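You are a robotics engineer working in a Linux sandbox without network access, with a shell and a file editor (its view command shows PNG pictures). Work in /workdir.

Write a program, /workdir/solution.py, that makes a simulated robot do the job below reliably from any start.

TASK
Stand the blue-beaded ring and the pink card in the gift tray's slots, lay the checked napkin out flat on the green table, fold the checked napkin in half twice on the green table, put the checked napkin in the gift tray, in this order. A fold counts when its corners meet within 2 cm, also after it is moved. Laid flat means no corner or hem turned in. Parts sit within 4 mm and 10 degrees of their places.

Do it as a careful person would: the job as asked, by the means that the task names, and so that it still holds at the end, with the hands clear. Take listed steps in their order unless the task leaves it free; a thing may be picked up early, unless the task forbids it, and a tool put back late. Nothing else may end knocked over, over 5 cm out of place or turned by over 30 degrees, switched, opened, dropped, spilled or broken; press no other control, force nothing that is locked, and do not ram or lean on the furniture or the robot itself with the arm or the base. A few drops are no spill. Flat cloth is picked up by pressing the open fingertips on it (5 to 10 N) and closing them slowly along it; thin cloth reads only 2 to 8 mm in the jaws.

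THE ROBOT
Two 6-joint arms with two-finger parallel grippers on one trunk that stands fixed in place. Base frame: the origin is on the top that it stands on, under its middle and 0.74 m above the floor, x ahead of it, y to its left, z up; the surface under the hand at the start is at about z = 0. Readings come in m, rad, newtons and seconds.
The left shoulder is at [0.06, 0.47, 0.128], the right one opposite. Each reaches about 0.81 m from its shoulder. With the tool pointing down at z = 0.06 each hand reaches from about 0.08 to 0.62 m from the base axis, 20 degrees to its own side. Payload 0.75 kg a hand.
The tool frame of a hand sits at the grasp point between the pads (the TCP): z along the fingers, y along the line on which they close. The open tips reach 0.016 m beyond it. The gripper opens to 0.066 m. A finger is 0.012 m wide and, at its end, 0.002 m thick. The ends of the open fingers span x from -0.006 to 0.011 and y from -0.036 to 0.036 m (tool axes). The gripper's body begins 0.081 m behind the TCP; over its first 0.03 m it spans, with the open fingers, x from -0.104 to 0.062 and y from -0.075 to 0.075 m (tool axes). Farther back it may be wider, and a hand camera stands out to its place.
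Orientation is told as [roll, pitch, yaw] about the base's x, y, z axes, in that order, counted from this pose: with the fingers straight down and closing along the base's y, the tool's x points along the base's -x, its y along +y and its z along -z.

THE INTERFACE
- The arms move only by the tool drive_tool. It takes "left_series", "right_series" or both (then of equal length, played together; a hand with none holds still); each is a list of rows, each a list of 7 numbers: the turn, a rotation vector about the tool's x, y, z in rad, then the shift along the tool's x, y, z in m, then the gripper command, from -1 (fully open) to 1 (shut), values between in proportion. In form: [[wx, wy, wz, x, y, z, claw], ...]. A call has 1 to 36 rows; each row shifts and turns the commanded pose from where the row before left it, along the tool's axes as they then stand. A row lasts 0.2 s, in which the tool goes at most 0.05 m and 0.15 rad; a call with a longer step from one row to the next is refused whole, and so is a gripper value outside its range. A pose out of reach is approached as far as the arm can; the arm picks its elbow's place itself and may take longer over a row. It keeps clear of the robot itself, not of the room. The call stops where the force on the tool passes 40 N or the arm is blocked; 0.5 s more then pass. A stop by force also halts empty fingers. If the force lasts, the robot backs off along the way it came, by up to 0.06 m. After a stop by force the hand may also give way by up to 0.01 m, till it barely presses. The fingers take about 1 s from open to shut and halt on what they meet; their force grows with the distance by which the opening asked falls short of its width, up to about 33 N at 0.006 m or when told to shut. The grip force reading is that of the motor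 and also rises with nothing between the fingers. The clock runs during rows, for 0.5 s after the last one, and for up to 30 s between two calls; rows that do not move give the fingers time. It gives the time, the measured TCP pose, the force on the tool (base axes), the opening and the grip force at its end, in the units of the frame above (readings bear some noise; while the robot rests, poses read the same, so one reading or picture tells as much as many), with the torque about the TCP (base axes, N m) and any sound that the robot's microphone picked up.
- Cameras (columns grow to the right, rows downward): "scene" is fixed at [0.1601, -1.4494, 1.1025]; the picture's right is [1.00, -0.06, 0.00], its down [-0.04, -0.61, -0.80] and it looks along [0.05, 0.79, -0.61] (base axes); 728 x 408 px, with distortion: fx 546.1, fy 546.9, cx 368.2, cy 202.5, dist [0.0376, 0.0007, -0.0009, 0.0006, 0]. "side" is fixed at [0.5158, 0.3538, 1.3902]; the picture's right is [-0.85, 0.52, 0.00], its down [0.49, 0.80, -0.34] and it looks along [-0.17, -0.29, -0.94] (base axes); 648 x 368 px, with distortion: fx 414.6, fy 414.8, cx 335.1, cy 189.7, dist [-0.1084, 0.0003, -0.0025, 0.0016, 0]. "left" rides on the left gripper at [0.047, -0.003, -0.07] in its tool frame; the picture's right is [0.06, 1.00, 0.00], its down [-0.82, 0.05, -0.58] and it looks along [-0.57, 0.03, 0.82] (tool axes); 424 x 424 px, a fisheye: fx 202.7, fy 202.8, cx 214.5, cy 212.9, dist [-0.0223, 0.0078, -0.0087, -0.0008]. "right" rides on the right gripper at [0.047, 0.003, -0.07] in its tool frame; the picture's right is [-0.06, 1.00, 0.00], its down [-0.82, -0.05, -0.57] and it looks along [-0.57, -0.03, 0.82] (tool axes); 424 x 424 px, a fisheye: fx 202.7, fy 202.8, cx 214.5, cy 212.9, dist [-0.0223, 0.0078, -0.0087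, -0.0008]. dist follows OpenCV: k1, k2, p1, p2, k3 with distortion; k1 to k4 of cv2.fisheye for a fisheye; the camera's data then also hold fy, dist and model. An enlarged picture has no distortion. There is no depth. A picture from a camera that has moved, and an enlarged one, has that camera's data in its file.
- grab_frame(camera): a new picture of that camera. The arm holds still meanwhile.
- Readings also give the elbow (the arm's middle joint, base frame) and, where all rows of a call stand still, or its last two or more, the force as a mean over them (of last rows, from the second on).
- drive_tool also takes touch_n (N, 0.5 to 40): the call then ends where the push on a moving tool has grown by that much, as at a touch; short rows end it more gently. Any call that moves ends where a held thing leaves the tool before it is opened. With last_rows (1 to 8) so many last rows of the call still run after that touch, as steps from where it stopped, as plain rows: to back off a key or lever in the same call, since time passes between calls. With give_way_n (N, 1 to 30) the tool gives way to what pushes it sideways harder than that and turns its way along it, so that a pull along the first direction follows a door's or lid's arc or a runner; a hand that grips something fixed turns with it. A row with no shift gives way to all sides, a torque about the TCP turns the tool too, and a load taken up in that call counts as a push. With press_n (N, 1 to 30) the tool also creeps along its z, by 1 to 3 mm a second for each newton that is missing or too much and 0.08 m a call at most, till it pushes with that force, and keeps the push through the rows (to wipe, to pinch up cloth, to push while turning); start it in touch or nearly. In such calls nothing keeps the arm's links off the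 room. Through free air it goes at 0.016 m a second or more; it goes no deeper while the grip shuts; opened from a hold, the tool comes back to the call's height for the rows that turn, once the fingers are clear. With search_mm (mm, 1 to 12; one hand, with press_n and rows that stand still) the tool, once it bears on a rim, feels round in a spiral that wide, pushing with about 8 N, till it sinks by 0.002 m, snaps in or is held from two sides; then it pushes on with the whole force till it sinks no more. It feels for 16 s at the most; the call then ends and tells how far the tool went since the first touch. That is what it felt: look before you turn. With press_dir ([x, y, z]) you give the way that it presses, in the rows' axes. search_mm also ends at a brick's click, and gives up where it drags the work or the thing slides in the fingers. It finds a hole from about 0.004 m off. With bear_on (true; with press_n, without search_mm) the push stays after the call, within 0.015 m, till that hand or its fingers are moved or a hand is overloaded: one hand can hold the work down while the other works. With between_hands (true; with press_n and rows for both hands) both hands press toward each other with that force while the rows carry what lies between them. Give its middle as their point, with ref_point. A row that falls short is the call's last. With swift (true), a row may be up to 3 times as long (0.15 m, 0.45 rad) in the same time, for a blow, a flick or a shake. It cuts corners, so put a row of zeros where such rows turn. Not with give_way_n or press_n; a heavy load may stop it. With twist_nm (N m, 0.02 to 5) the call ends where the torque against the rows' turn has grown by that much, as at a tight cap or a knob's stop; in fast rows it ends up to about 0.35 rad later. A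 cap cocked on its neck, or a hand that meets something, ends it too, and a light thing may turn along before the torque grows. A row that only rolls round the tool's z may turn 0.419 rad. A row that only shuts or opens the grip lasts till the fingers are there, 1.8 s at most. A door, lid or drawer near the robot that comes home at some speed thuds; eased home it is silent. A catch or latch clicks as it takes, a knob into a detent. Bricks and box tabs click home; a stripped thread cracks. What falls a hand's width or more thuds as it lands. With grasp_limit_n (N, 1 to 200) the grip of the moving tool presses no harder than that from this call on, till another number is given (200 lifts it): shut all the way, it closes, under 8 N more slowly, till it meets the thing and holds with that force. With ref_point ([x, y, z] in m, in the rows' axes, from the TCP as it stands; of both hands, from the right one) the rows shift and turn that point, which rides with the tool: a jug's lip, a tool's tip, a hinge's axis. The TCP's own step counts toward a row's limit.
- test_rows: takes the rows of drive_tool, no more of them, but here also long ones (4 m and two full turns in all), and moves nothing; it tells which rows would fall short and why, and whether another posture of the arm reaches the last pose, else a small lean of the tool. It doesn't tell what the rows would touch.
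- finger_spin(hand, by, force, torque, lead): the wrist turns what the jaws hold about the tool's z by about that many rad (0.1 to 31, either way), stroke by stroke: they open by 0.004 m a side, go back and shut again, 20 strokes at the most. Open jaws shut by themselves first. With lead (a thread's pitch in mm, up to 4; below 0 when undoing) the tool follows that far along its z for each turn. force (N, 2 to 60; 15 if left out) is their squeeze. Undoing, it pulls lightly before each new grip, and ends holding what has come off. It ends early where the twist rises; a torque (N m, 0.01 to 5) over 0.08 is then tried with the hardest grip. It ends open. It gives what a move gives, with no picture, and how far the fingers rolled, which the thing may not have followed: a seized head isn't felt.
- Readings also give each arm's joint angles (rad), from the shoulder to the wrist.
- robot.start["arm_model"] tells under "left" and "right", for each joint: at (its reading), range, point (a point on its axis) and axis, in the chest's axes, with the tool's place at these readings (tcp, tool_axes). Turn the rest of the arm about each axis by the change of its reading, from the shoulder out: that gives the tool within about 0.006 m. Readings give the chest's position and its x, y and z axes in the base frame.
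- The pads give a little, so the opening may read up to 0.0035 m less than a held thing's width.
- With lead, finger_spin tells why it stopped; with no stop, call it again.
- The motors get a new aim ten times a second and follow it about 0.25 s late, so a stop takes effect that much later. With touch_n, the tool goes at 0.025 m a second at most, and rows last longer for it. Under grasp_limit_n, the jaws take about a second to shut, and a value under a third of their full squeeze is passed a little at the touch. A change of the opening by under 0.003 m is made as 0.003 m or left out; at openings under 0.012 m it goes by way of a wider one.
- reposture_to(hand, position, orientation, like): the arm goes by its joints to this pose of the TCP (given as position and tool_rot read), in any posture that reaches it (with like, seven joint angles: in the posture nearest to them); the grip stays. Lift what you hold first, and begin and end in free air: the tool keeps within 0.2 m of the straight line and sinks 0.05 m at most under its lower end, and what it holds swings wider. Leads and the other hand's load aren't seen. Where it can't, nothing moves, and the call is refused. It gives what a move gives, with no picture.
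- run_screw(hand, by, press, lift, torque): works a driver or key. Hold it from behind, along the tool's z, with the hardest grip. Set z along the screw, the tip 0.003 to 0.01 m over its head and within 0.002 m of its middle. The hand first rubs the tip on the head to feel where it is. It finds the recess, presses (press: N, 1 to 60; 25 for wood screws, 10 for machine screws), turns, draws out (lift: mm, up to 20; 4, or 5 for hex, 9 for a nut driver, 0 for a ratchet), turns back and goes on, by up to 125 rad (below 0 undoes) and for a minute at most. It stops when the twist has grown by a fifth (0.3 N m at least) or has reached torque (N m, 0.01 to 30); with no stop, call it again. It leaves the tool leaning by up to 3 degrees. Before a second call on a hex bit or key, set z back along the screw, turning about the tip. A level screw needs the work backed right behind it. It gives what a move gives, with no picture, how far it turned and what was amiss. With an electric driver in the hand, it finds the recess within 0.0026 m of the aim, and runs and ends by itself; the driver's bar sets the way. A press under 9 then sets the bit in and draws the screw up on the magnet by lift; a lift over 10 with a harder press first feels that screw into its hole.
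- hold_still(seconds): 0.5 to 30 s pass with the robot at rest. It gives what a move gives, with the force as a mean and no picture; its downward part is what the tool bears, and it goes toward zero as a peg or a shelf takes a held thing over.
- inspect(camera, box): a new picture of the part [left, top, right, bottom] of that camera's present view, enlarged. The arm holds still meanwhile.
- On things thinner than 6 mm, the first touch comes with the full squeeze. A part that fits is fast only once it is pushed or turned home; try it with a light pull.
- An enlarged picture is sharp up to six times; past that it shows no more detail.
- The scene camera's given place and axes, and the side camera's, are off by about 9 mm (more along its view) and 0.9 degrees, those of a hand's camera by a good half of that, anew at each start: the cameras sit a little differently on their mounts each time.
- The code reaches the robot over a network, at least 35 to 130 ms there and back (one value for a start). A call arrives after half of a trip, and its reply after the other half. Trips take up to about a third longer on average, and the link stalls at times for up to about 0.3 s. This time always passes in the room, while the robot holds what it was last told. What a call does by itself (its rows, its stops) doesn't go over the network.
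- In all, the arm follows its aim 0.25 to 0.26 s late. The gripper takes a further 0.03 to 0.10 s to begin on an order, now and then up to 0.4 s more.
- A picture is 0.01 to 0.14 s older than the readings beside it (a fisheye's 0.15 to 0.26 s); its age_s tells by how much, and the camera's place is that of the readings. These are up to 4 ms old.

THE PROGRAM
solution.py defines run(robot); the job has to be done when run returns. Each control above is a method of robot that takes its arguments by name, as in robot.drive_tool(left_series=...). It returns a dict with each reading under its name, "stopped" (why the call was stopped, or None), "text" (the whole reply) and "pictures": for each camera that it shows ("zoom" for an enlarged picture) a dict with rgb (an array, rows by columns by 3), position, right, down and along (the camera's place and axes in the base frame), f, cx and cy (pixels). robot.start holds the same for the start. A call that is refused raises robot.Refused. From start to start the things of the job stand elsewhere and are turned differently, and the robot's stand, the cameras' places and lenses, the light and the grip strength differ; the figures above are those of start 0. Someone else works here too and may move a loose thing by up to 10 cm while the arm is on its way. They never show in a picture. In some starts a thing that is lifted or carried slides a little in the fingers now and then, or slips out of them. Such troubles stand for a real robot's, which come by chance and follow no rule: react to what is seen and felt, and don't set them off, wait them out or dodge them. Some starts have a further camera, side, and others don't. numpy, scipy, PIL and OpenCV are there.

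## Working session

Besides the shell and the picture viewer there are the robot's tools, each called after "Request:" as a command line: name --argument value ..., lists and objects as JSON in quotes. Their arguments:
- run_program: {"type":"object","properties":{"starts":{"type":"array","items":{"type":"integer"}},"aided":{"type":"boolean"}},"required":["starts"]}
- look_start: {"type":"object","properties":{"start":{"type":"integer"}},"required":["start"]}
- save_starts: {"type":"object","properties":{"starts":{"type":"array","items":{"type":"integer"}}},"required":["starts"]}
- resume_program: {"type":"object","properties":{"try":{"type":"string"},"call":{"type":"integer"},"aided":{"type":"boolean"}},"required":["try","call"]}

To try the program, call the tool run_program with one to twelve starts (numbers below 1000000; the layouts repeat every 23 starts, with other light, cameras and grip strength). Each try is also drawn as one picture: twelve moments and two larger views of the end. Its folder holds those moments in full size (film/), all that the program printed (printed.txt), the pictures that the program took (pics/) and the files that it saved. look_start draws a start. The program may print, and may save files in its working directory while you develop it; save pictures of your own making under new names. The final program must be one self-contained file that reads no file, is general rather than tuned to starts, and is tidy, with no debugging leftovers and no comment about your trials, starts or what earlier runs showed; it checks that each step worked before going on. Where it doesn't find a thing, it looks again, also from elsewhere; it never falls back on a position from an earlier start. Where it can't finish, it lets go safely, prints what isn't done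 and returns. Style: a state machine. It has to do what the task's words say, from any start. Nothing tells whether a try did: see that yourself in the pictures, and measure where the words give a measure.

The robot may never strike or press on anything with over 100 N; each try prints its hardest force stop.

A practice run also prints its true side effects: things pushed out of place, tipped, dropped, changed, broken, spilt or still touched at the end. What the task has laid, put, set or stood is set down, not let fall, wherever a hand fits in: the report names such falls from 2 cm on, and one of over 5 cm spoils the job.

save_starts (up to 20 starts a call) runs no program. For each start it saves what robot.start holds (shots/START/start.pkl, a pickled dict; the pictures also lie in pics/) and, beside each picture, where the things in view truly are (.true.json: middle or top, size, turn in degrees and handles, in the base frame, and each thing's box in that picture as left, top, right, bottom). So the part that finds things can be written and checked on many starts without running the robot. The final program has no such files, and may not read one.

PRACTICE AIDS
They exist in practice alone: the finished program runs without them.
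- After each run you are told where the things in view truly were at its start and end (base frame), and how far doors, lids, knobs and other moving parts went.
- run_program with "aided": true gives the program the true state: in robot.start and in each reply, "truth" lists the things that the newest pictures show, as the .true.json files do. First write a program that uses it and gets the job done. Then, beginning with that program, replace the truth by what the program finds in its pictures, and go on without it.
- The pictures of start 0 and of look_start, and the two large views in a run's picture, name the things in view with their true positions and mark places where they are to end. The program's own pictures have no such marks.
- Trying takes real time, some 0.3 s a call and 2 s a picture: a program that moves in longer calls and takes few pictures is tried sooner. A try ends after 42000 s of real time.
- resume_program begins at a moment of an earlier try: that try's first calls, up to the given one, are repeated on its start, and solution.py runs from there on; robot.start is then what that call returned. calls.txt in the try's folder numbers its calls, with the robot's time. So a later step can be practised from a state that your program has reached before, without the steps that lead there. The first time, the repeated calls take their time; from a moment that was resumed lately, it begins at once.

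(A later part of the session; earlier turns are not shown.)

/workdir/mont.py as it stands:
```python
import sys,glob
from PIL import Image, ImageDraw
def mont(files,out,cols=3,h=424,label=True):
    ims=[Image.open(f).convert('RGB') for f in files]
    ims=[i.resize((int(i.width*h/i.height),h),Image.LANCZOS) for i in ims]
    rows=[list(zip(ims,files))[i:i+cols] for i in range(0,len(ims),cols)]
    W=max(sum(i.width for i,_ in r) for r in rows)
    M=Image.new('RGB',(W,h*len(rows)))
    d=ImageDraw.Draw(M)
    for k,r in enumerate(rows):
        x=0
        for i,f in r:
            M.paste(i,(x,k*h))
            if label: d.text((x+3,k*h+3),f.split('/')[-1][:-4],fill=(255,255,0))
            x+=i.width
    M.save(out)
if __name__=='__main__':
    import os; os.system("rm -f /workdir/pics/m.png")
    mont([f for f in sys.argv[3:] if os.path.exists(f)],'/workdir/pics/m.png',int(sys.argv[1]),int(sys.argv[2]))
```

Request:
run_program --starts '[83,84,94,95,98,80]' --aided true

```text
start 83: the program ran to its end; ended at 339 s after 153 calls; force stops 0; side effects: none; picture: runs/095_start83/film.png
truly, at the start (base frame, m): blue-beaded ring middle [0.122, 0.279, 0.038], turned -109.0 degrees; pink card middle [0.303, 0.461, 0.038], turned -98.0 degrees; checked napkin middle [0.378, 0.292, 0.024], its own corners [[0.292, 0.347, 0.001], [0.303, 0.234, 0.001], [0.319, 0.251, 0.008], [0.514, 0.358, 0.006]], 21% lying open; green table top [0.33, 0.005, 0.0], turned -90.0 degrees; gift tray top [0.305, -0.33, 0.005], turned -90.0 degrees; ring block middle [0.21, 0.275, 0.015], turned -90.0 degrees; card stand middle [0.305, 0.461, 0.013], turned -98.0 degrees; gift tray middle [0.33, -0.33, 0.016], turned -90.0 degrees
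truly, at the end (base frame, m): blue-beaded ring middle [0.122, 0.279, 0.038], turned -109.0 degrees; pink card middle [0.303, 0.461, 0.038], turned -98.0 degrees; checked napkin middle [0.319, -0.006, 0.003], its own corners [[0.483, -0.175, 0.004], [0.459, 0.132, 0.001], [0.215, 0.139, 0.001], [0.158, -0.158, 0.004]], 87% lying open; green table top [0.33, 0.005, 0.0], turned -90.0 degrees; gift tray top [0.305, -0.33, 0.005], turned -90.0 degrees; ring block middle [0.21, 0.275, 0.015], turned -90.0 degrees; gift tray middle [0.33, -0.33, 0.016], turned -90.0 degrees; card stand middle [0.305, 0.461, 0.013], turned -98.0 degrees

start 84: the program ran to its end; ended at 329 s after 164 calls; force stops 0; side effects: none; picture: runs/095_start84/film.png
truly, at the start (base frame, m): blue-beaded ring middle [0.087, 0.217, 0.038], turned 177.0 degrees; pink card middle [0.257, 0.444, 0.038], turned -51.0 degrees; checked napkin middle [0.426, 0.272, 0.022], its own corners [[0.341, 0.341, 0.001], [0.369, 0.213, 0.001], [0.39, 0.226, 0.025], [0.544, 0.361, 0.001]], 21% lying open; green table top [0.33, 0.005, 0.0], turned -90.0 degrees; gift tray top [0.305, -0.33, 0.005], turned -90.0 degrees; gift tray middle [0.33, -0.33, 0.016], turned -90.0 degrees; card stand middle [0.258, 0.445, 0.013], turned -51.0 degrees; ring block middle [0.122, 0.29, 0.015], turned -74.0 degrees; pink votive middle [0.28, -0.85, 0.03], turned -90.0 degrees
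truly, at the end (base frame, m): blue-beaded ring middle [0.087, 0.217, 0.038], turned 177.0 degrees; pink card middle [0.257, 0.444, 0.038], turned -51.0 degrees; checked napkin middle [0.146, -0.126, 0.003], its own corners [[0.228, -0.2, 0.012], [0.233, -0.2, 0.006], [0.241, -0.19, 0.002], [0.244, -0.184, 0.001]], 27% lying open; green table top [0.33, 0.005, 0.0], turned -90.0 degrees; gift tray top [0.305, -0.33, 0.005], turned -90.0 degrees; gift tray middle [0.33, -0.33, 0.016], turned -90.0 degrees; ring block middle [0.122, 0.29, 0.015], turned -74.0 degrees

start 94: the program ran to its end; ended at 380 s after 192 calls; force stops 0; side effects: none; picture: runs/095_start94/film.png
truly, at the start (base frame, m): blue-beaded ring middle [0.136, 0.321, 0.038], turned 77.0 degrees; pink card middle [0.299, 0.45, 0.038], turned -67.0 degrees; checked napkin middle [0.389, 0.273, 0.025], its own corners [[0.284, 0.302, 0.005], [0.357, 0.208, 0.001], [0.349, 0.209, 0.018], [0.477, 0.368, 0.001]], 22% lying open; green table top [0.33, 0.005, 0.0], turned -90.0 degrees; gift tray top [0.305, -0.33, 0.005], turned -90.0 degrees; card stand middle [0.3, 0.45, 0.013], turned -67.0 degrees; ring block middle [0.21, 0.275, 0.015], turned -90.0 degrees; gift tray middle [0.33, -0.33, 0.016], turned -90.0 degrees
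truly, at the end (base frame, m): blue-beaded ring middle [0.136, 0.321, 0.038], turned 77.0 degrees; pink card middle [0.299, 0.45, 0.038], turned -67.0 degrees; checked napkin middle [0.288, 0.01, 0.003], its own corners [[0.398, -0.149, 0.002], [0.346, 0.185, 0.016], [0.331, 0.196, 0.001], [0.388, -0.146, 0.001]], 50% lying open; green table top [0.33, 0.005, 0.0], turned -90.0 degrees; gift tray top [0.305, -0.33, 0.005], turned -90.0 degrees; ring block middle [0.21, 0.275, 0.015], turned -90.0 degrees; gift tray middle [0.33, -0.33, 0.016], turned -90.0 degrees; card stand middle [0.3, 0.45, 0.013], turned -67.0 degrees

start 95: the program ran to its end; ended at 336 s after 158 calls; force stops 0; side effects: none; picture: runs/095_start95/film.png
truly, at the start (base frame, m): blue-beaded ring middle [0.13, 0.253, 0.038], turned 119.0 degrees; pink card middle [0.211, 0.435, 0.038], turned -80.0 degrees; checked napkin middle [0.406, 0.308, 0.025], its own corners [[0.299, 0.316, 0.018], [0.372, 0.226, 0.001], [0.402, 0.239, 0.015], [0.446, 0.439, 0.005]], 20% lying open; green table top [0.33, 0.005, 0.0], turned -90.0 degrees; gift tray top [0.305, -0.33, 0.005], turned -90.0 degrees; gift tray middle [0.33, -0.33, 0.016], turned -90.0 degrees; ring block middle [0.21, 0.275, 0.015], turned -90.0 degrees; card stand middle [0.212, 0.435, 0.013], turned -80.0 degrees; fretwork pane middle [0.142, -0.7, 0.053], turned 0.0 degrees; fretwork pane middle [0.142, -0.75, 0.053], turned 0.0 degrees; pink votive middle [0.28, -0.85, 0.03], turned -90.0 degrees; pane block middle [0.142, -0.775, 0.013], turned -90.0 degrees; fretwork pane middle [0.142, -0.8, 0.053], turned 0.0 degrees
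truly, at the end (base frame, m): blue-beaded ring middle [0.13, 0.253, 0.038], turned 119.0 degrees; pink card middle [0.211, 0.435, 0.038], turned -80.0 degrees; checked napkin middle [0.332, 0.001, 0.002], its own corners [[0.512, 0.158, 0.01], [0.17, 0.177, 0.001], [0.194, -0.149, 0.001], [0.486, -0.181, 0.001]], 96% lying open; green table top [0.33, 0.005, 0.0], turned -90.0 degrees; gift tray top [0.305, -0.33, 0.005], turned -90.0 degrees; ring block middle [0.21, 0.275, 0.015], turned -90.0 degrees; gift tray middle [0.33, -0.33, 0.016], turned -90.0 degrees; card stand middle [0.212, 0.435, 0.013], turned -80.0 degrees

start 98: the program ran to its end; ended at 359 s after 162 calls; force stops 0; side effects: none; picture: runs/095_start98/film.png
truly, at the start (base frame, m): blue-beaded ring middle [0.127, 0.292, 0.038], turned 159.0 degrees; pink card middle [0.236, 0.428, 0.038], turned -68.0 degrees; checked napkin middle [0.408, 0.293, 0.024], its own corners [[0.302, 0.297, 0.009], [0.389, 0.221, 0.001], [0.391, 0.221, 0.019], [0.433, 0.418, 0.003]], 19% lying open; green table top [0.33, 0.005, 0.0], turned -90.0 degrees; gift tray top [0.305, -0.33, 0.005], turned -90.0 degrees; gift tray middle [0.33, -0.33, 0.016], turned -90.0 degrees; ring block middle [0.21, 0.275, 0.015], turned -90.0 degrees; card stand middle [0.237, 0.429, 0.013], turned -68.0 degrees; fretwork pane middle [0.142, -0.7, 0.053], turned 0.0 degrees; fretwork pane middle [0.142, -0.75, 0.053], turned 0.0 degrees; pink votive middle [0.28, -0.85, 0.03], turned -90.0 degrees; pane block middle [0.142, -0.775, 0.013], turned -90.0 degrees; fretwork pane middle [0.142, -0.8, 0.053], turned 0.0 degrees
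truly, at the end (base frame, m): blue-beaded ring middle [0.127, 0.292, 0.038], turned 159.0 degrees; pink card middle [0.236, 0.428, 0.038], turned -68.0 degrees; checked napkin middle [0.343, 0.007, 0.002], its own corners [[0.177, -0.175, 0.002], [0.503, -0.134, 0.001], [0.504, 0.188, 0.005], [0.206, 0.154, 0.001]], 96% lying open; green table top [0.33, 0.005, 0.0], turned -90.0 degrees; gift tray top [0.305, -0.33, 0.005], turned -90.0 degrees; ring block middle [0.21, 0.275, 0.015], turned -90.0 degrees; gift tray middle [0.33, -0.33, 0.016], turned -90.0 degrees; card stand middle [0.237, 0.429, 0.013], turned -68.0 degrees

start 80: the program ran to its end; ended at 369 s after 166 calls; force stops 0; side effects: none; picture: runs/095_start80/film.png
truly, at the start (base frame, m): blue-beaded ring middle [0.014, 0.226, 0.038], turned 5.0 degrees; pink card middle [0.165, 0.298, 0.038], turned -79.0 degrees; checked napkin middle [0.397, 0.376, 0.025], its own corners [[0.309, 0.441, 0.011], [0.313, 0.322, 0.001], [0.364, 0.337, 0.031], [0.504, 0.446, 0.001]], 21% lying open; green table top [0.33, 0.005, 0.0], turned -90.0 degrees; gift tray top [0.305, -0.33, 0.005], turned -90.0 degrees; card stand middle [0.166, 0.298, 0.013], turned -79.0 degrees; ring block middle [0.077, 0.227, 0.015], turned -97.0 degrees; gift tray middle [0.33, -0.33, 0.016], turned -90.0 degrees
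truly, at the end (base frame, m): blue-beaded ring middle [0.014, 0.226, 0.038], turned 5.0 degrees; pink card middle [0.165, 0.298, 0.038], turned -79.0 degrees; checked napkin middle [0.378, -0.011, 0.002], its own corners [[0.513, 0.166, 0.001], [0.543, -0.165, 0.001], [0.214, -0.188, 0.001], [0.206, 0.153, 0.001]], 92% lying open; green table top [0.33, 0.005, 0.0], turned -90.0 degrees; gift tray top [0.305, -0.33, 0.005], turned -90.0 degrees; gift tray middle [0.33, -0.33, 0.016], turned -90.0 degrees; card stand middle [0.166, 0.298, 0.013], turned -79.0 degrees; ring block middle [0.077, 0.227, 0.015], turned -97.0 degrees
```

```bash
cd /workdir; for s in 83 84 94 95 98 80; do echo "=== $s"; grep -v "^      \|hang\|span\|pinch \[\|variant\|calibrated\|== inspect" runs/095_start$s/out.txt | cut -c1-175; done
```

```text
=== 83
 33 fit l ring [3.9 0.3 7.7] [-0.2  1.6  1.4] q0.62 | ring [122 279  38] y-109 t0
 36 NAP area 0.0299 dev 24 sides [258 136 204 138] folds (None, None) | open 0.21 top 81 cuts [41 27  8  8]
[real 167] 36 t62 == flatten
 36 trail ['left'] [314 293]
   !! 42 ['stopped in row 5 (left hand): the held thing left the tool; the commanded pose is now the measured one']
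flatten: stopped in row 5 (left hand): the held thing left the tool; the commanded pose is now the measured one
   at play:125<run:144<follow:148<move:151<lift:121<pinch:155<flatten:193
 48 NAP area 0.0298 dev 24 sides [238 118 228 156] folds (None, None) | open 0.24 top 58 cuts [38 20  1  5]
[real 250] 48 t85 == flatten
 48 trail ['left'] [325 247]
 64 NAP area 0.0606 dev 28 sides [239 494 276 151] folds (None, None) | open 0.50 top 35 cuts [10 37 44  7]
[real 373] 64 t127 == flatten
 64 hem 0.93 [380 -43] [347 121]
 79 NAP area 0.0781 dev 37 sides [276 278 321 263] folds (None, None) | open 0.63 top 42 cuts [ 1 43 41 40]
[real 533] 79 t169 == flatten
 79 hem 0.95 [462 126] [260 151]
 95 NAP area 0.1055 dev 26 sides [307 341 360 304] folds (None, None) | open 0.85 top 31 cuts [ 5 34 15  2]
[real 736] 95 t213 == flatten
 95 hem 2.77L [ 486 -161] [483 124]
 116 NAP area 0.1168 dev 12 sides [342 360 353 322] folds (None, None) | open 0.95 top 31 cuts [13 11  4 32]
[real 880] 116 t254 == flatten
 116 hem 2.28L [ 508 -152] [518 141]
 132 NAP area 0.1074 dev 5 sides [313 342 319 346] folds (None, None) | open 0.88 top 22 cuts [31  8 23  4]
[real 1130] 132 t292 == flatten
 132 hem 1.69L [ 228 -135] [ 491 -130]
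 153 NAP area 0.1076 dev 9 sides [353 337 352 285] folds (None, None) | open 0.87 top 28 cuts [14 19  4 27]
END 338 calls 153 ring [122 279  38] y-109 t0 card [303 461  38] y-98 t2 stand [305 461  13] y-98 t0 block [210 275  15] y-90 t0 open 0.87 top 28
=== 84
 33 fit l ring [-5.7 -1.3  2. ] [-1.   4.4 -3.4] q0.78 | ring [ 87 217  38] y177 t0
 36 NAP area 0.0239 dev 26 sides [227 217 294  28] folds (None, None) | open 0.21 top 67 cuts [37 42  9 60]
[real 186] 36 t64 == flatten
 36 trail ['left'] [510 344]
 53 NAP area 0.0554 dev 19 sides [180 293 210 354] folds (None, None) | open 0.48 top 41 cuts [12 22 26 24]
[real 314] 53 t102 == flatten
 53 hem 0.64 [577 251] [317 123]
 71 NAP area 0.0663 dev 12 sides [150 320 260 362] folds (None, None) | open 0.55 top 37 cuts [ 3  7  2 21]
[real 459] 71 t148 == flatten
 71 hem 2.34 [ 282 -179] [386 104]
 89 NAP area 0.1077 dev 11 sides [299 346 326 340] folds (None, None) | open 0.90 top 32 cuts [1 0 4 5]
[real 620] 89 t184 == flatten
 89 hem 2.60L [ 220 -135] [214 145]
 108 NAP area 0.1182 dev 3 sides [337 346 346 344] folds (0, 0) | open 0.99 top 7 cuts [3 6 5 4]
[real 774] 108 t223 == first_fold
 124 NAP area 0.0606 dev 3 sides [349 172 348 175] folds (1, 1) | open 0.50 top 16 pairs 4 7 [ 379 -175    1] [ 382 -178    1] [388 166   3] [382 170   1] cuts [2 9 4 7]
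[real 901] 124 t253 == place_napkin
 135 NAP area 0.0591 dev 4 sides [172 342 169 349] folds (1, 1) | open 0.50 top 16 pairs 4 7 [ 225 -157    1] [ 223 -160    1] [519   5   3] [520  12   1] cuts [10  2  6  1]
[real 1029] 135 t274 == to_edge
[real 1152] 143 t293 == second_fold
 146 NAP area 0.0552 dev 12 sides [185 335 166 294] folds (None, 1) | open 0.50 top 14 pairs 3 7 [ -94 -248   -2] [ -96 -250   -2] [ 240 -190    3] [ 244 -184    1] cuts [3 5 
  page 0.1 1 0.1 0.0222
 148 cloth before [-124 -182    7] 0.0659 | [ -94 -248   -2] [ -96 -250   -2] [ 240 -190    3] [ 244 -184    1]
 149 cloth under [ -78 -173    8] 0.0659 | [ -94 -248   -2] [ -96 -250   -2] [ 240 -190    3] [ 244 -184    1]
 150 cloth in [ -72 -172   39] 0.0659 | [ -94 -244   -2] [ -96 -246   -2] [ 240 -190    3] [ 244 -184    1]
 153 cloth clasped [ -60 -169   37] 0.0019 | [ -86 -228   13] [ -90 -235   29] [ 240 -190    3] [ 244 -184    1]
 155 cloth turned [ 199 -133   13] 0.0019 | [ 220 -200   32] [ 229 -200   22] [ 241 -190    2] [ 244 -184    1]
 158 cloth left [ 233 -134   63] 0.0200 | [ 228 -200   12] [ 233 -200    6] [ 241 -190    2] [ 244 -184    1]
 164 NAP area 0.0307 dev 5 sides [178 174 173 175] folds (2, None) | open 0.27 top 20 worst 25 [ 228 -200   12] [ 233 -200    6] [ 241 -190    2] [ 244 -184    1] cuts [4 5 5 
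END 329 calls 164 ring [ 87 217  38] y177 t0 card [257 444  38] y-51 t2 stand [258 445  13] y-51 t0 block [122 290  15] y-74 t0 open 0.27 top 20 worst 25 [ 228 -200   12] [ 23
=== 94
 29 NAP area 0.0296 dev 23 sides [105 193 202 242] folds (None, None) | open 0.22 top 73 cuts [ 7 21 42 26]
[real 165] 29 t54 == flatten
 29 trail ['left'] [484 342]
 46 NAP area 0.0388 dev 1000 sides [241 241  96 371] folds (None, None) | open 0.33 top 39 cuts [1000 1000 1000 1000]
[real 307] 46 t93 == flatten
 46 hem 1.35 [451 207] [325  75]
 63 NAP area 0.0383 dev 22 sides [233 390 242 157] folds (None, None) | open 0.33 top 43 cuts [ 1 80 11 50]
[real 452] 63 t132 == flatten
 63 hem 1.30L [366 122] [272 -41]
 97 NAP area 0.0613 dev 19 sides [188 487 349 150] folds (None, None) | open 0.51 top 28 cuts [16 42 35  4]
[real 695] 97 t190 == flatten
 97 hem 1.81L [301   3] [484 184]
 117 NAP area 0.1108 dev 24 sides [334 344 347 322] folds (None, None) | open 0.92 top 25 cuts [27 17 19 11]
[real 841] 117 t232 == flatten
 117 hem 1.73 [ 471 -182] [485  98]
 134 NAP area 0.1056 dev 19 sides [315 345 301 339] folds (None, None) | open 0.87 top 34 cuts [ 6  8  5 11]
[real 1030] 134 t268 == flatten
 134 hem 2.26L [ 220 -112] [220 158]
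 155 NAP area 0.1189 dev 3 sides [342 342 348 347] folds (None, None) | open 0.99 top 23 cuts [4 5 8 5]
[real 1251] 155 t308 == flatten
 155 hem 2.42L [ 502 -143] [505 131]
 176 NAP area 0.1197 dev 3 sides [347 347 346 343] folds (0, 0) | open 1.00 top 13 cuts [6 4 2 4]
[real 1450] 176 t350 == first_fold
 192 NAP area 0.0599 dev 8 sides [347 179 353 164] folds (None, None) | open 0.50 top 30 pairs 10 24 [ 398 -149    2] [ 388 -146    1] [346 185  16] [331 196   1] cuts [ 7  6 
END 380 calls 192 ring [136 321  38] y77 t0 card [299 450  38] y-67 t2 stand [300 450  13] y-67 t0 block [210 275  15] y-90 t0 open 0.50 top 30 pairs 10 24 [ 398 -149    2] [ 
=== 95
 29 NAP area 0.0243 dev 32 sides [155 129 156 244] folds (None, None) | open 0.20 top 79 cuts [52  7 40  1]
[real 155] 29 t55 == flatten
 29 trail ['left'] [451 393]
 46 NAP area 0.0572 dev 17 sides [203 238 286 371] folds (None, None) | open 0.49 top 35 cuts [24 25  4 45]
[real 308] 46 t95 == flatten
 46 hem 0.97 [327  13] [321 136]
 60 NAP area 0.0683 dev 7 sides [320 280 316 182] folds (None, None) | open 0.58 top 33 cuts [37  1  1  6]
[real 429] 60 t134 == flatten
 60 hem 2.13L [467 -45] [483 169]
 81 NAP area 0.1086 dev 12 sides [307 344 335 338] folds (None, None) | open 0.92 top 33 cuts [18 19  6  7]
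[real 607] 81 t174 == flatten
 81 hem 1.84L [480 157] [227 133]
 102 NAP area 0.1106 dev 15 sides [324 335 349 327] folds (None, None) | open 0.93 top 22 cuts [15 22  8  5]
[real 809] 102 t216 == flatten
 102 hem 2.19L [474 115] [195 141]
 121 NAP area 0.1161 dev 3 sides [346 341 336 347] folds (None, None) | open 0.97 top 18 cuts [ 5 32  3 17]
[real 1025] 121 t261 == flatten
 121 hem 1.98L [ 499 -135] [498 125]
flatten: a pinch came up empty
   at lift:124<pinch:155<spread:410<flatten:186
 139 NAP area 0.1143 dev 6 sides [350 341 325 346] folds (None, None) | open 0.95 top 19 cuts [ 5 33  8 17]
[real 1166] 139 t293 == flatten
 139 hem 1.82L [195 159] [461 157]
 158 NAP area 0.1139 dev 6 sides [327 349 348 329] folds (None, None) | open 0.96 top 23 cuts [13 12  5  7]
END 335 calls 158 ring [130 253  38] y119 t0 card [211 435  38] y-80 t2 stand [212 435  13] y-80 t0 block [210 275  15] y-90 t0 open 0.96 top 23
=== 98
 29 NAP area 0.0233 dev 22 sides [161 149 137 201] folds (None, None) | open 0.19 top 68 cuts [38 16 23  4]
[real 168] 29 t54 == flatten
 29 trail ['left'] [479 265]
 45 NAP area 0.0406 dev 34 sides [275 336 245 329] folds (None, None) | open 0.36 top 50 cuts [  5 102   9 137]
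[real 338] 45 t97 == flatten
 45 hem 0.59 [551 253] [395 149]
 66 NAP area 0.1005 dev 12 sides [234 342 372 363] folds (None, None) | open 0.84 top 26 cuts [16 20 20 37]
[real 489] 66 t142 == flatten
 66 hem 1.30 [489  66] [ 362 -181]
 83 NAP area 0.1033 dev 17 sides [335 304 345 305] folds (None, None) | open 0.86 top 32 cuts [ 3 26  1  2]
[real 659] 83 t181 == flatten
 83 hem 1.99L [481 165] [233 167]
 103 NAP area 0.1109 dev 3 sides [311 332 343 348] folds (None, None) | open 0.93 top 25 cuts [15  0  9  7]
[real 830] 103 t226 == flatten
 103 hem 2.51L [ 486 -121] [498 155]
 123 NAP area 0.1174 dev 3 sides [340 341 343 346] folds (None, None) | open 0.99 top 8 cuts [17  1  3  6]
[real 1077] 123 t268 == flatten
 123 hem 2.49L [ 206 -165] [ 491 -162]
 143 NAP area 0.1138 dev 6 sides [337 349 348 316] folds (None, None) | open 0.96 top 17 cuts [ 2  2  8 17]
[real 1329] 143 t314 == flatten
 143 hem 2.15L [ 194 -163] [ 476 -153]
 162 NAP area 0.1143 dev 12 sides [337 352 342 327] folds (None, None) | open 0.96 top 20 cuts [25  6 17  3]
END 359 calls 162 ring [127 292  38] y159 t0 card [236 428  38] y-68 t2 stand [237 429  13] y-68 t0 block [210 275  15] y-90 t0 open 0.96 top 20
=== 80
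 30 any ring [  3.1 195.6   2.7] [ 54.1  42.8 122.9] 0.25 | ring [ 14 226  38] y5 t0
 32 any ring [  3.1 195.6   2.7] [ 54.1  42.8 122.9] 0.25 | ring [ 14 226  38] y5 t0
 34 any ring [-12.  208.3  33.5] [ 95.4  32.6 112.3] 0.26 | ring [ 14 226  38] y5 t0
 39 fit l ring [-3.2 -2.5  0.9] [-1.2  1.4 -0.7] q0.75 | ring [ 14 226  38] y5 t0
 42 NAP area 0.0312 dev 45 sides [190 192 278  96] folds (None, None) | open 0.21 top 72 cuts [ 3 23 33 28]
[real 211] 42 t83 == flatten
 42 trail ['left'] [508 420]
flatten: a pinch came up empty
   at lift:124<pinch:155<flatten:193
 54 NAP area 0.0291 dev 39 sides [ 84 189 191 251] folds (None, None) | open 0.22 top 68 cuts [31  4 25 14]
[real 273] 54 t106 == flatten
 54 trail ['left'] [325 352]
 70 NAP area 0.0346 dev 26 sides [251 197  83 390] folds (None, None) | open 0.31 top 41 cuts [79  1  0 27]
[real 400] 70 t148 == flatten
 70 hem 0.59L [338 183] [554 249]
 88 NAP area 0.0504 dev 30 sides [ 83 301 278 316] folds (None, None) | open 0.43 top 41 cuts [ 7  5 24 45]
[real 638] 88 t189 == flatten
 88 hem 1.44 [392  60] [222 140]
 110 NAP area 0.0787 dev 11 sides [269 243 317 296] folds (None, None) | open 0.67 top 35 cuts [1 4 6 8]
[real 828] 110 t238 == flatten
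 110 hem 2.13L [460  93] [219 134]
 129 NAP area 0.1071 dev 13 sides [339 333 345 293] folds (None, None) | open 0.91 top 24 cuts [ 4 10  5  6]
[real 1125] 129 t294 == flatten
 129 hem 2.47 [ 461 -182] [479 131]
 146 NAP area 0.1090 dev 3 sides [316 344 318 342] folds (None, None) | open 0.90 top 33 cuts [3 6 2 3]
[real 1319] 146 t329 == flatten
 146 hem 2.41L [ 502 -137] [510 146]
 166 NAP area 0.1093 dev 6 sides [345 322 338 316] folds (None, None) | open 0.92 top 13 cuts [5 4 4 1]
END 369 calls 166 ring [ 14 226  38] y5 t0 card [165 298  38] y-79 t2 stand [166 298  13] y-79 t0 block [ 77 227  15] y-97 t0 open 0.92 top 13
```

```bash
cd /workdir; f=""; for s in 83 94 95 98 80; do f="$f $(ls runs/095_start$s/v/*_top.png | tail -5)"; done; python mont.py 5 390 $f; for s in 83 94 95 98 80; do grep -A1 "laid\|span\|pinch \[\| hem " runs/095_start$s/out.txt | grep -v "^--\|real" | tail -16 | cut -c1-140; echo; done
```

```text
 54 pinch [[0.1, -0.4, -0.2]] [0.0016] [0.0016]
 64 hem 0.93 [380 -43] [347 121]
 70 pinch [[0.3, -1.4, 0.5], [1.0, 0.8, 2.0]] [0.0053, 0.0085] [0.0019, 0.0029]
 73 span 0.168 -> 0.182 [0.0019, 0.0029]
 79 hem 0.95 [462 126] [260 151]
 86 pinch [[-1.8, -0.5, -1.0], [-0.9, 2.1, 4.5]] [0.0037, 0.0034] [0.0018, 0.0022]
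 89 span 0.204 -> 0.217 [0.0018, 0.0019]
 95 hem 2.77L [ 486 -161] [483 124]
 102 pinch [[-0.3, -0.4, -1.1], [0.9, 1.4, 1.0]] [0.0019, 0.0019] [0.0019, 0.0019]
 106 span 0.240 -> 0.266 [0.0019, 0.0019]
 116 hem 2.28L [ 508 -152] [518 141]
 122 pinch [[-0.7, -0.4, -0.3], [-0.0, 1.7, 0.6]] [0.0019, 0.0018] [0.0018, 0.0018]
 123 span 0.247 -> 0.251 [0.0018, 0.0018]
 132 hem 1.69L [ 228 -135] [ 491 -130]
 139 pinch [[0.6, -1.3, 1.8], [0.6, 1.3, 0.0]] [0.0024, 0.006] [0.0024, 0.0016]
 144 span 0.218 -> 0.257 [0.0021, 0.0019]

 70 pinch [[0.2, -1.1, -1.0], [-0.6, 0.7, 0.4]] [0.0017, 0.0017] [0.0017, 0.0017]
 87 span 0.143 -> 0.374 [0.0017, 0.0017]
 97 hem 1.81L [301   3] [484 184]
 104 pinch [[0.1, -1.1, -1.0], [0.1, 0.4, -0.8]] [0.002, 0.002] [0.002, 0.002]
 108 span 0.212 -> 0.237 [0.002, 0.002]
 117 hem 1.73 [ 471 -182] [485  98]
 124 pinch [[0.3, -1.3, -0.3], [-0.1, -0.3, -2.1]] [0.0054, 0.002] [0.0017, 0.002]
 127 span 0.281 -> 0.296 [0.0017, 0.002]
 134 hem 2.26L [ 220 -112] [220 158]
 141 pinch [[-0.2, -2.0, 0.8], [-0.1, -0.9, -1.7]] [0.002, 0.002] [0.002, 0.002]
 145 span 0.225 -> 0.254 [0.002, 0.002]
 155 hem 2.42L [ 502 -143] [505 131]
 162 pinch [[-0.5, -1.0, -1.1], [0.1, -0.8, -2.2]] [0.002, 0.002] [0.002, 0.002]
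 166 span 0.228 -> 0.256 [0.002, 0.002]
 183 pinch [[0.7, -1.4, -1.6], [-0.4, 0.1, -1.5]] [0.0065, 0.0054] [0.002, 0.002]
 184 span 0.319 -> 0.321 [0.002, 0.002]

 54 span 0.123 -> 0.129 [0.0018, 0.002]
 60 hem 2.13L [467 -45] [483 169]
 67 pinch [[0.2, 0.8, -1.4], [0.3, 0.5, 0.6]] [0.002, 0.002] [0.002, 0.002]
 74 span 0.169 -> 0.235 [0.002, 0.002]
 81 hem 1.84L [480 157] [227 133]
 88 pinch [[-0.6, 1.3, -2.0], [-0.6, 0.8, 1.3]] [0.002, 0.0035] [0.002, 0.0035]
 92 span 0.211 -> 0.240 [0.002, 0.0035]
 102 hem 2.19L [474 115] [195 141]
 109 pinch [[-0.7, 0.0, -1.3], [-0.2, 1.2, 1.1]] [0.0022, 0.0018] [0.0022, 0.0018]
 112 span 0.234 -> 0.251 [0.0022, 0.002]
 121 hem 1.98L [ 499 -135] [498 125]
 127 pinch [[-0.2, 0.3, -1.4], [1.1, -1.1, -0.1]] [0.0, 0.0025] [0.0, 0.0022]
flatten: a pinch came up empty
 139 hem 1.82L [195 159] [461 157]
 146 pinch [[-0.8, 0.4, -1.4], [-0.6, 1.5, 1.1]] [0.002, 0.002] [0.002, 0.002]
 149 span 0.220 -> 0.236 [0.002, 0.002]

 57 span 0.188 -> 0.229 [0.002, 0.002]
 66 hem 1.30 [489  66] [ 362 -181]
 73 pinch [[-1.5, -0.5, -2.2], [-0.0, -1.0, 0.8]] [0.0066, 0.0055] [0.002, 0.002]
 76 span 0.278 -> 0.292 [0.002, 0.002]
 83 hem 1.99L [481 165] [233 167]
 90 pinch [[-2.2, -0.4, -3.0], [1.8, 0.6, 2.4]] [0.0027, 0.0023] [0.0027, 0.0023]
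 93 span 0.203 -> 0.219 [0.0023, 0.002]
 103 hem 2.51L [ 486 -121] [498 155]
 110 pinch [[-1.0, -0.7, -2.5], [-0.5, 0.3, -0.1]] [0.002, 0.002] [0.002, 0.002]
 114 span 0.231 -> 0.255 [0.002, 0.002]
 123 hem 2.49L [ 206 -165] [ 491 -162]
 130 pinch [[1.1, 0.5, -0.7], [-0.4, -1.4, -1.9]] [0.002, 0.002] [0.002, 0.002]
 133 span 0.238 -> 0.252 [0.002, 0.0023]
 143 hem 2.15L [ 194 -163] [ 476 -153]
 150 pinch [[1.0, -0.6, -0.6], [0.1, -1.0, -1.8]] [0.002, 0.0023] [0.002, 0.0023]
 153 span 0.237 -> 0.253 [0.002, 0.0023]

 60 pinch [[-0.4, -0.7, -0.1]] [0.0056] [0.0014]
 70 hem 0.59L [338 183] [554 249]
 76 pinch [[-0.5, -0.7, -1.2], [-0.6, 0.7, 2.7]] [0.0028, 0.0024] [0.0028, 0.0021]
 82 span 0.181 -> 0.242 [0.0024, 0.0021]
 88 hem 1.44 [392  60] [222 140]
 94 pinch [[0.3, 0.5, -1.3], [0.9, -0.3, 2.6]] [0.0018, 0.0021] [0.0018, 0.0021]
 104 span 0.188 -> 0.300 [0.0018, 0.0021]
 110 hem 2.13L [460  93] [219 134]
 116 pinch [[0.2, 0.3, -1.0], [-1.6, 0.1, 1.5]] [0.0018, 0.0018] [0.0018, 0.0018]
 120 span 0.199 -> 0.230 [0.0018, 0.0018]
 129 hem 2.47 [ 461 -182] [479 131]
 136 pinch [[-1.1, 0.5, -1.0], [-0.2, 0.3, -1.4]] [0.0018, 0.0018] [0.0018, 0.0018]
 139 span 0.313 -> 0.331 [0.0018, 0.0018]
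 146 hem 2.41L [ 502 -137] [510 146]
 153 pinch [[0.2, 1.1, -1.1], [-0.2, 0.6, -1.2]] [0.0014, 0.0028] [0.0014, 0.0021]
 157 span 0.237 -> 0.267 [0.0014, 0.0021]
```

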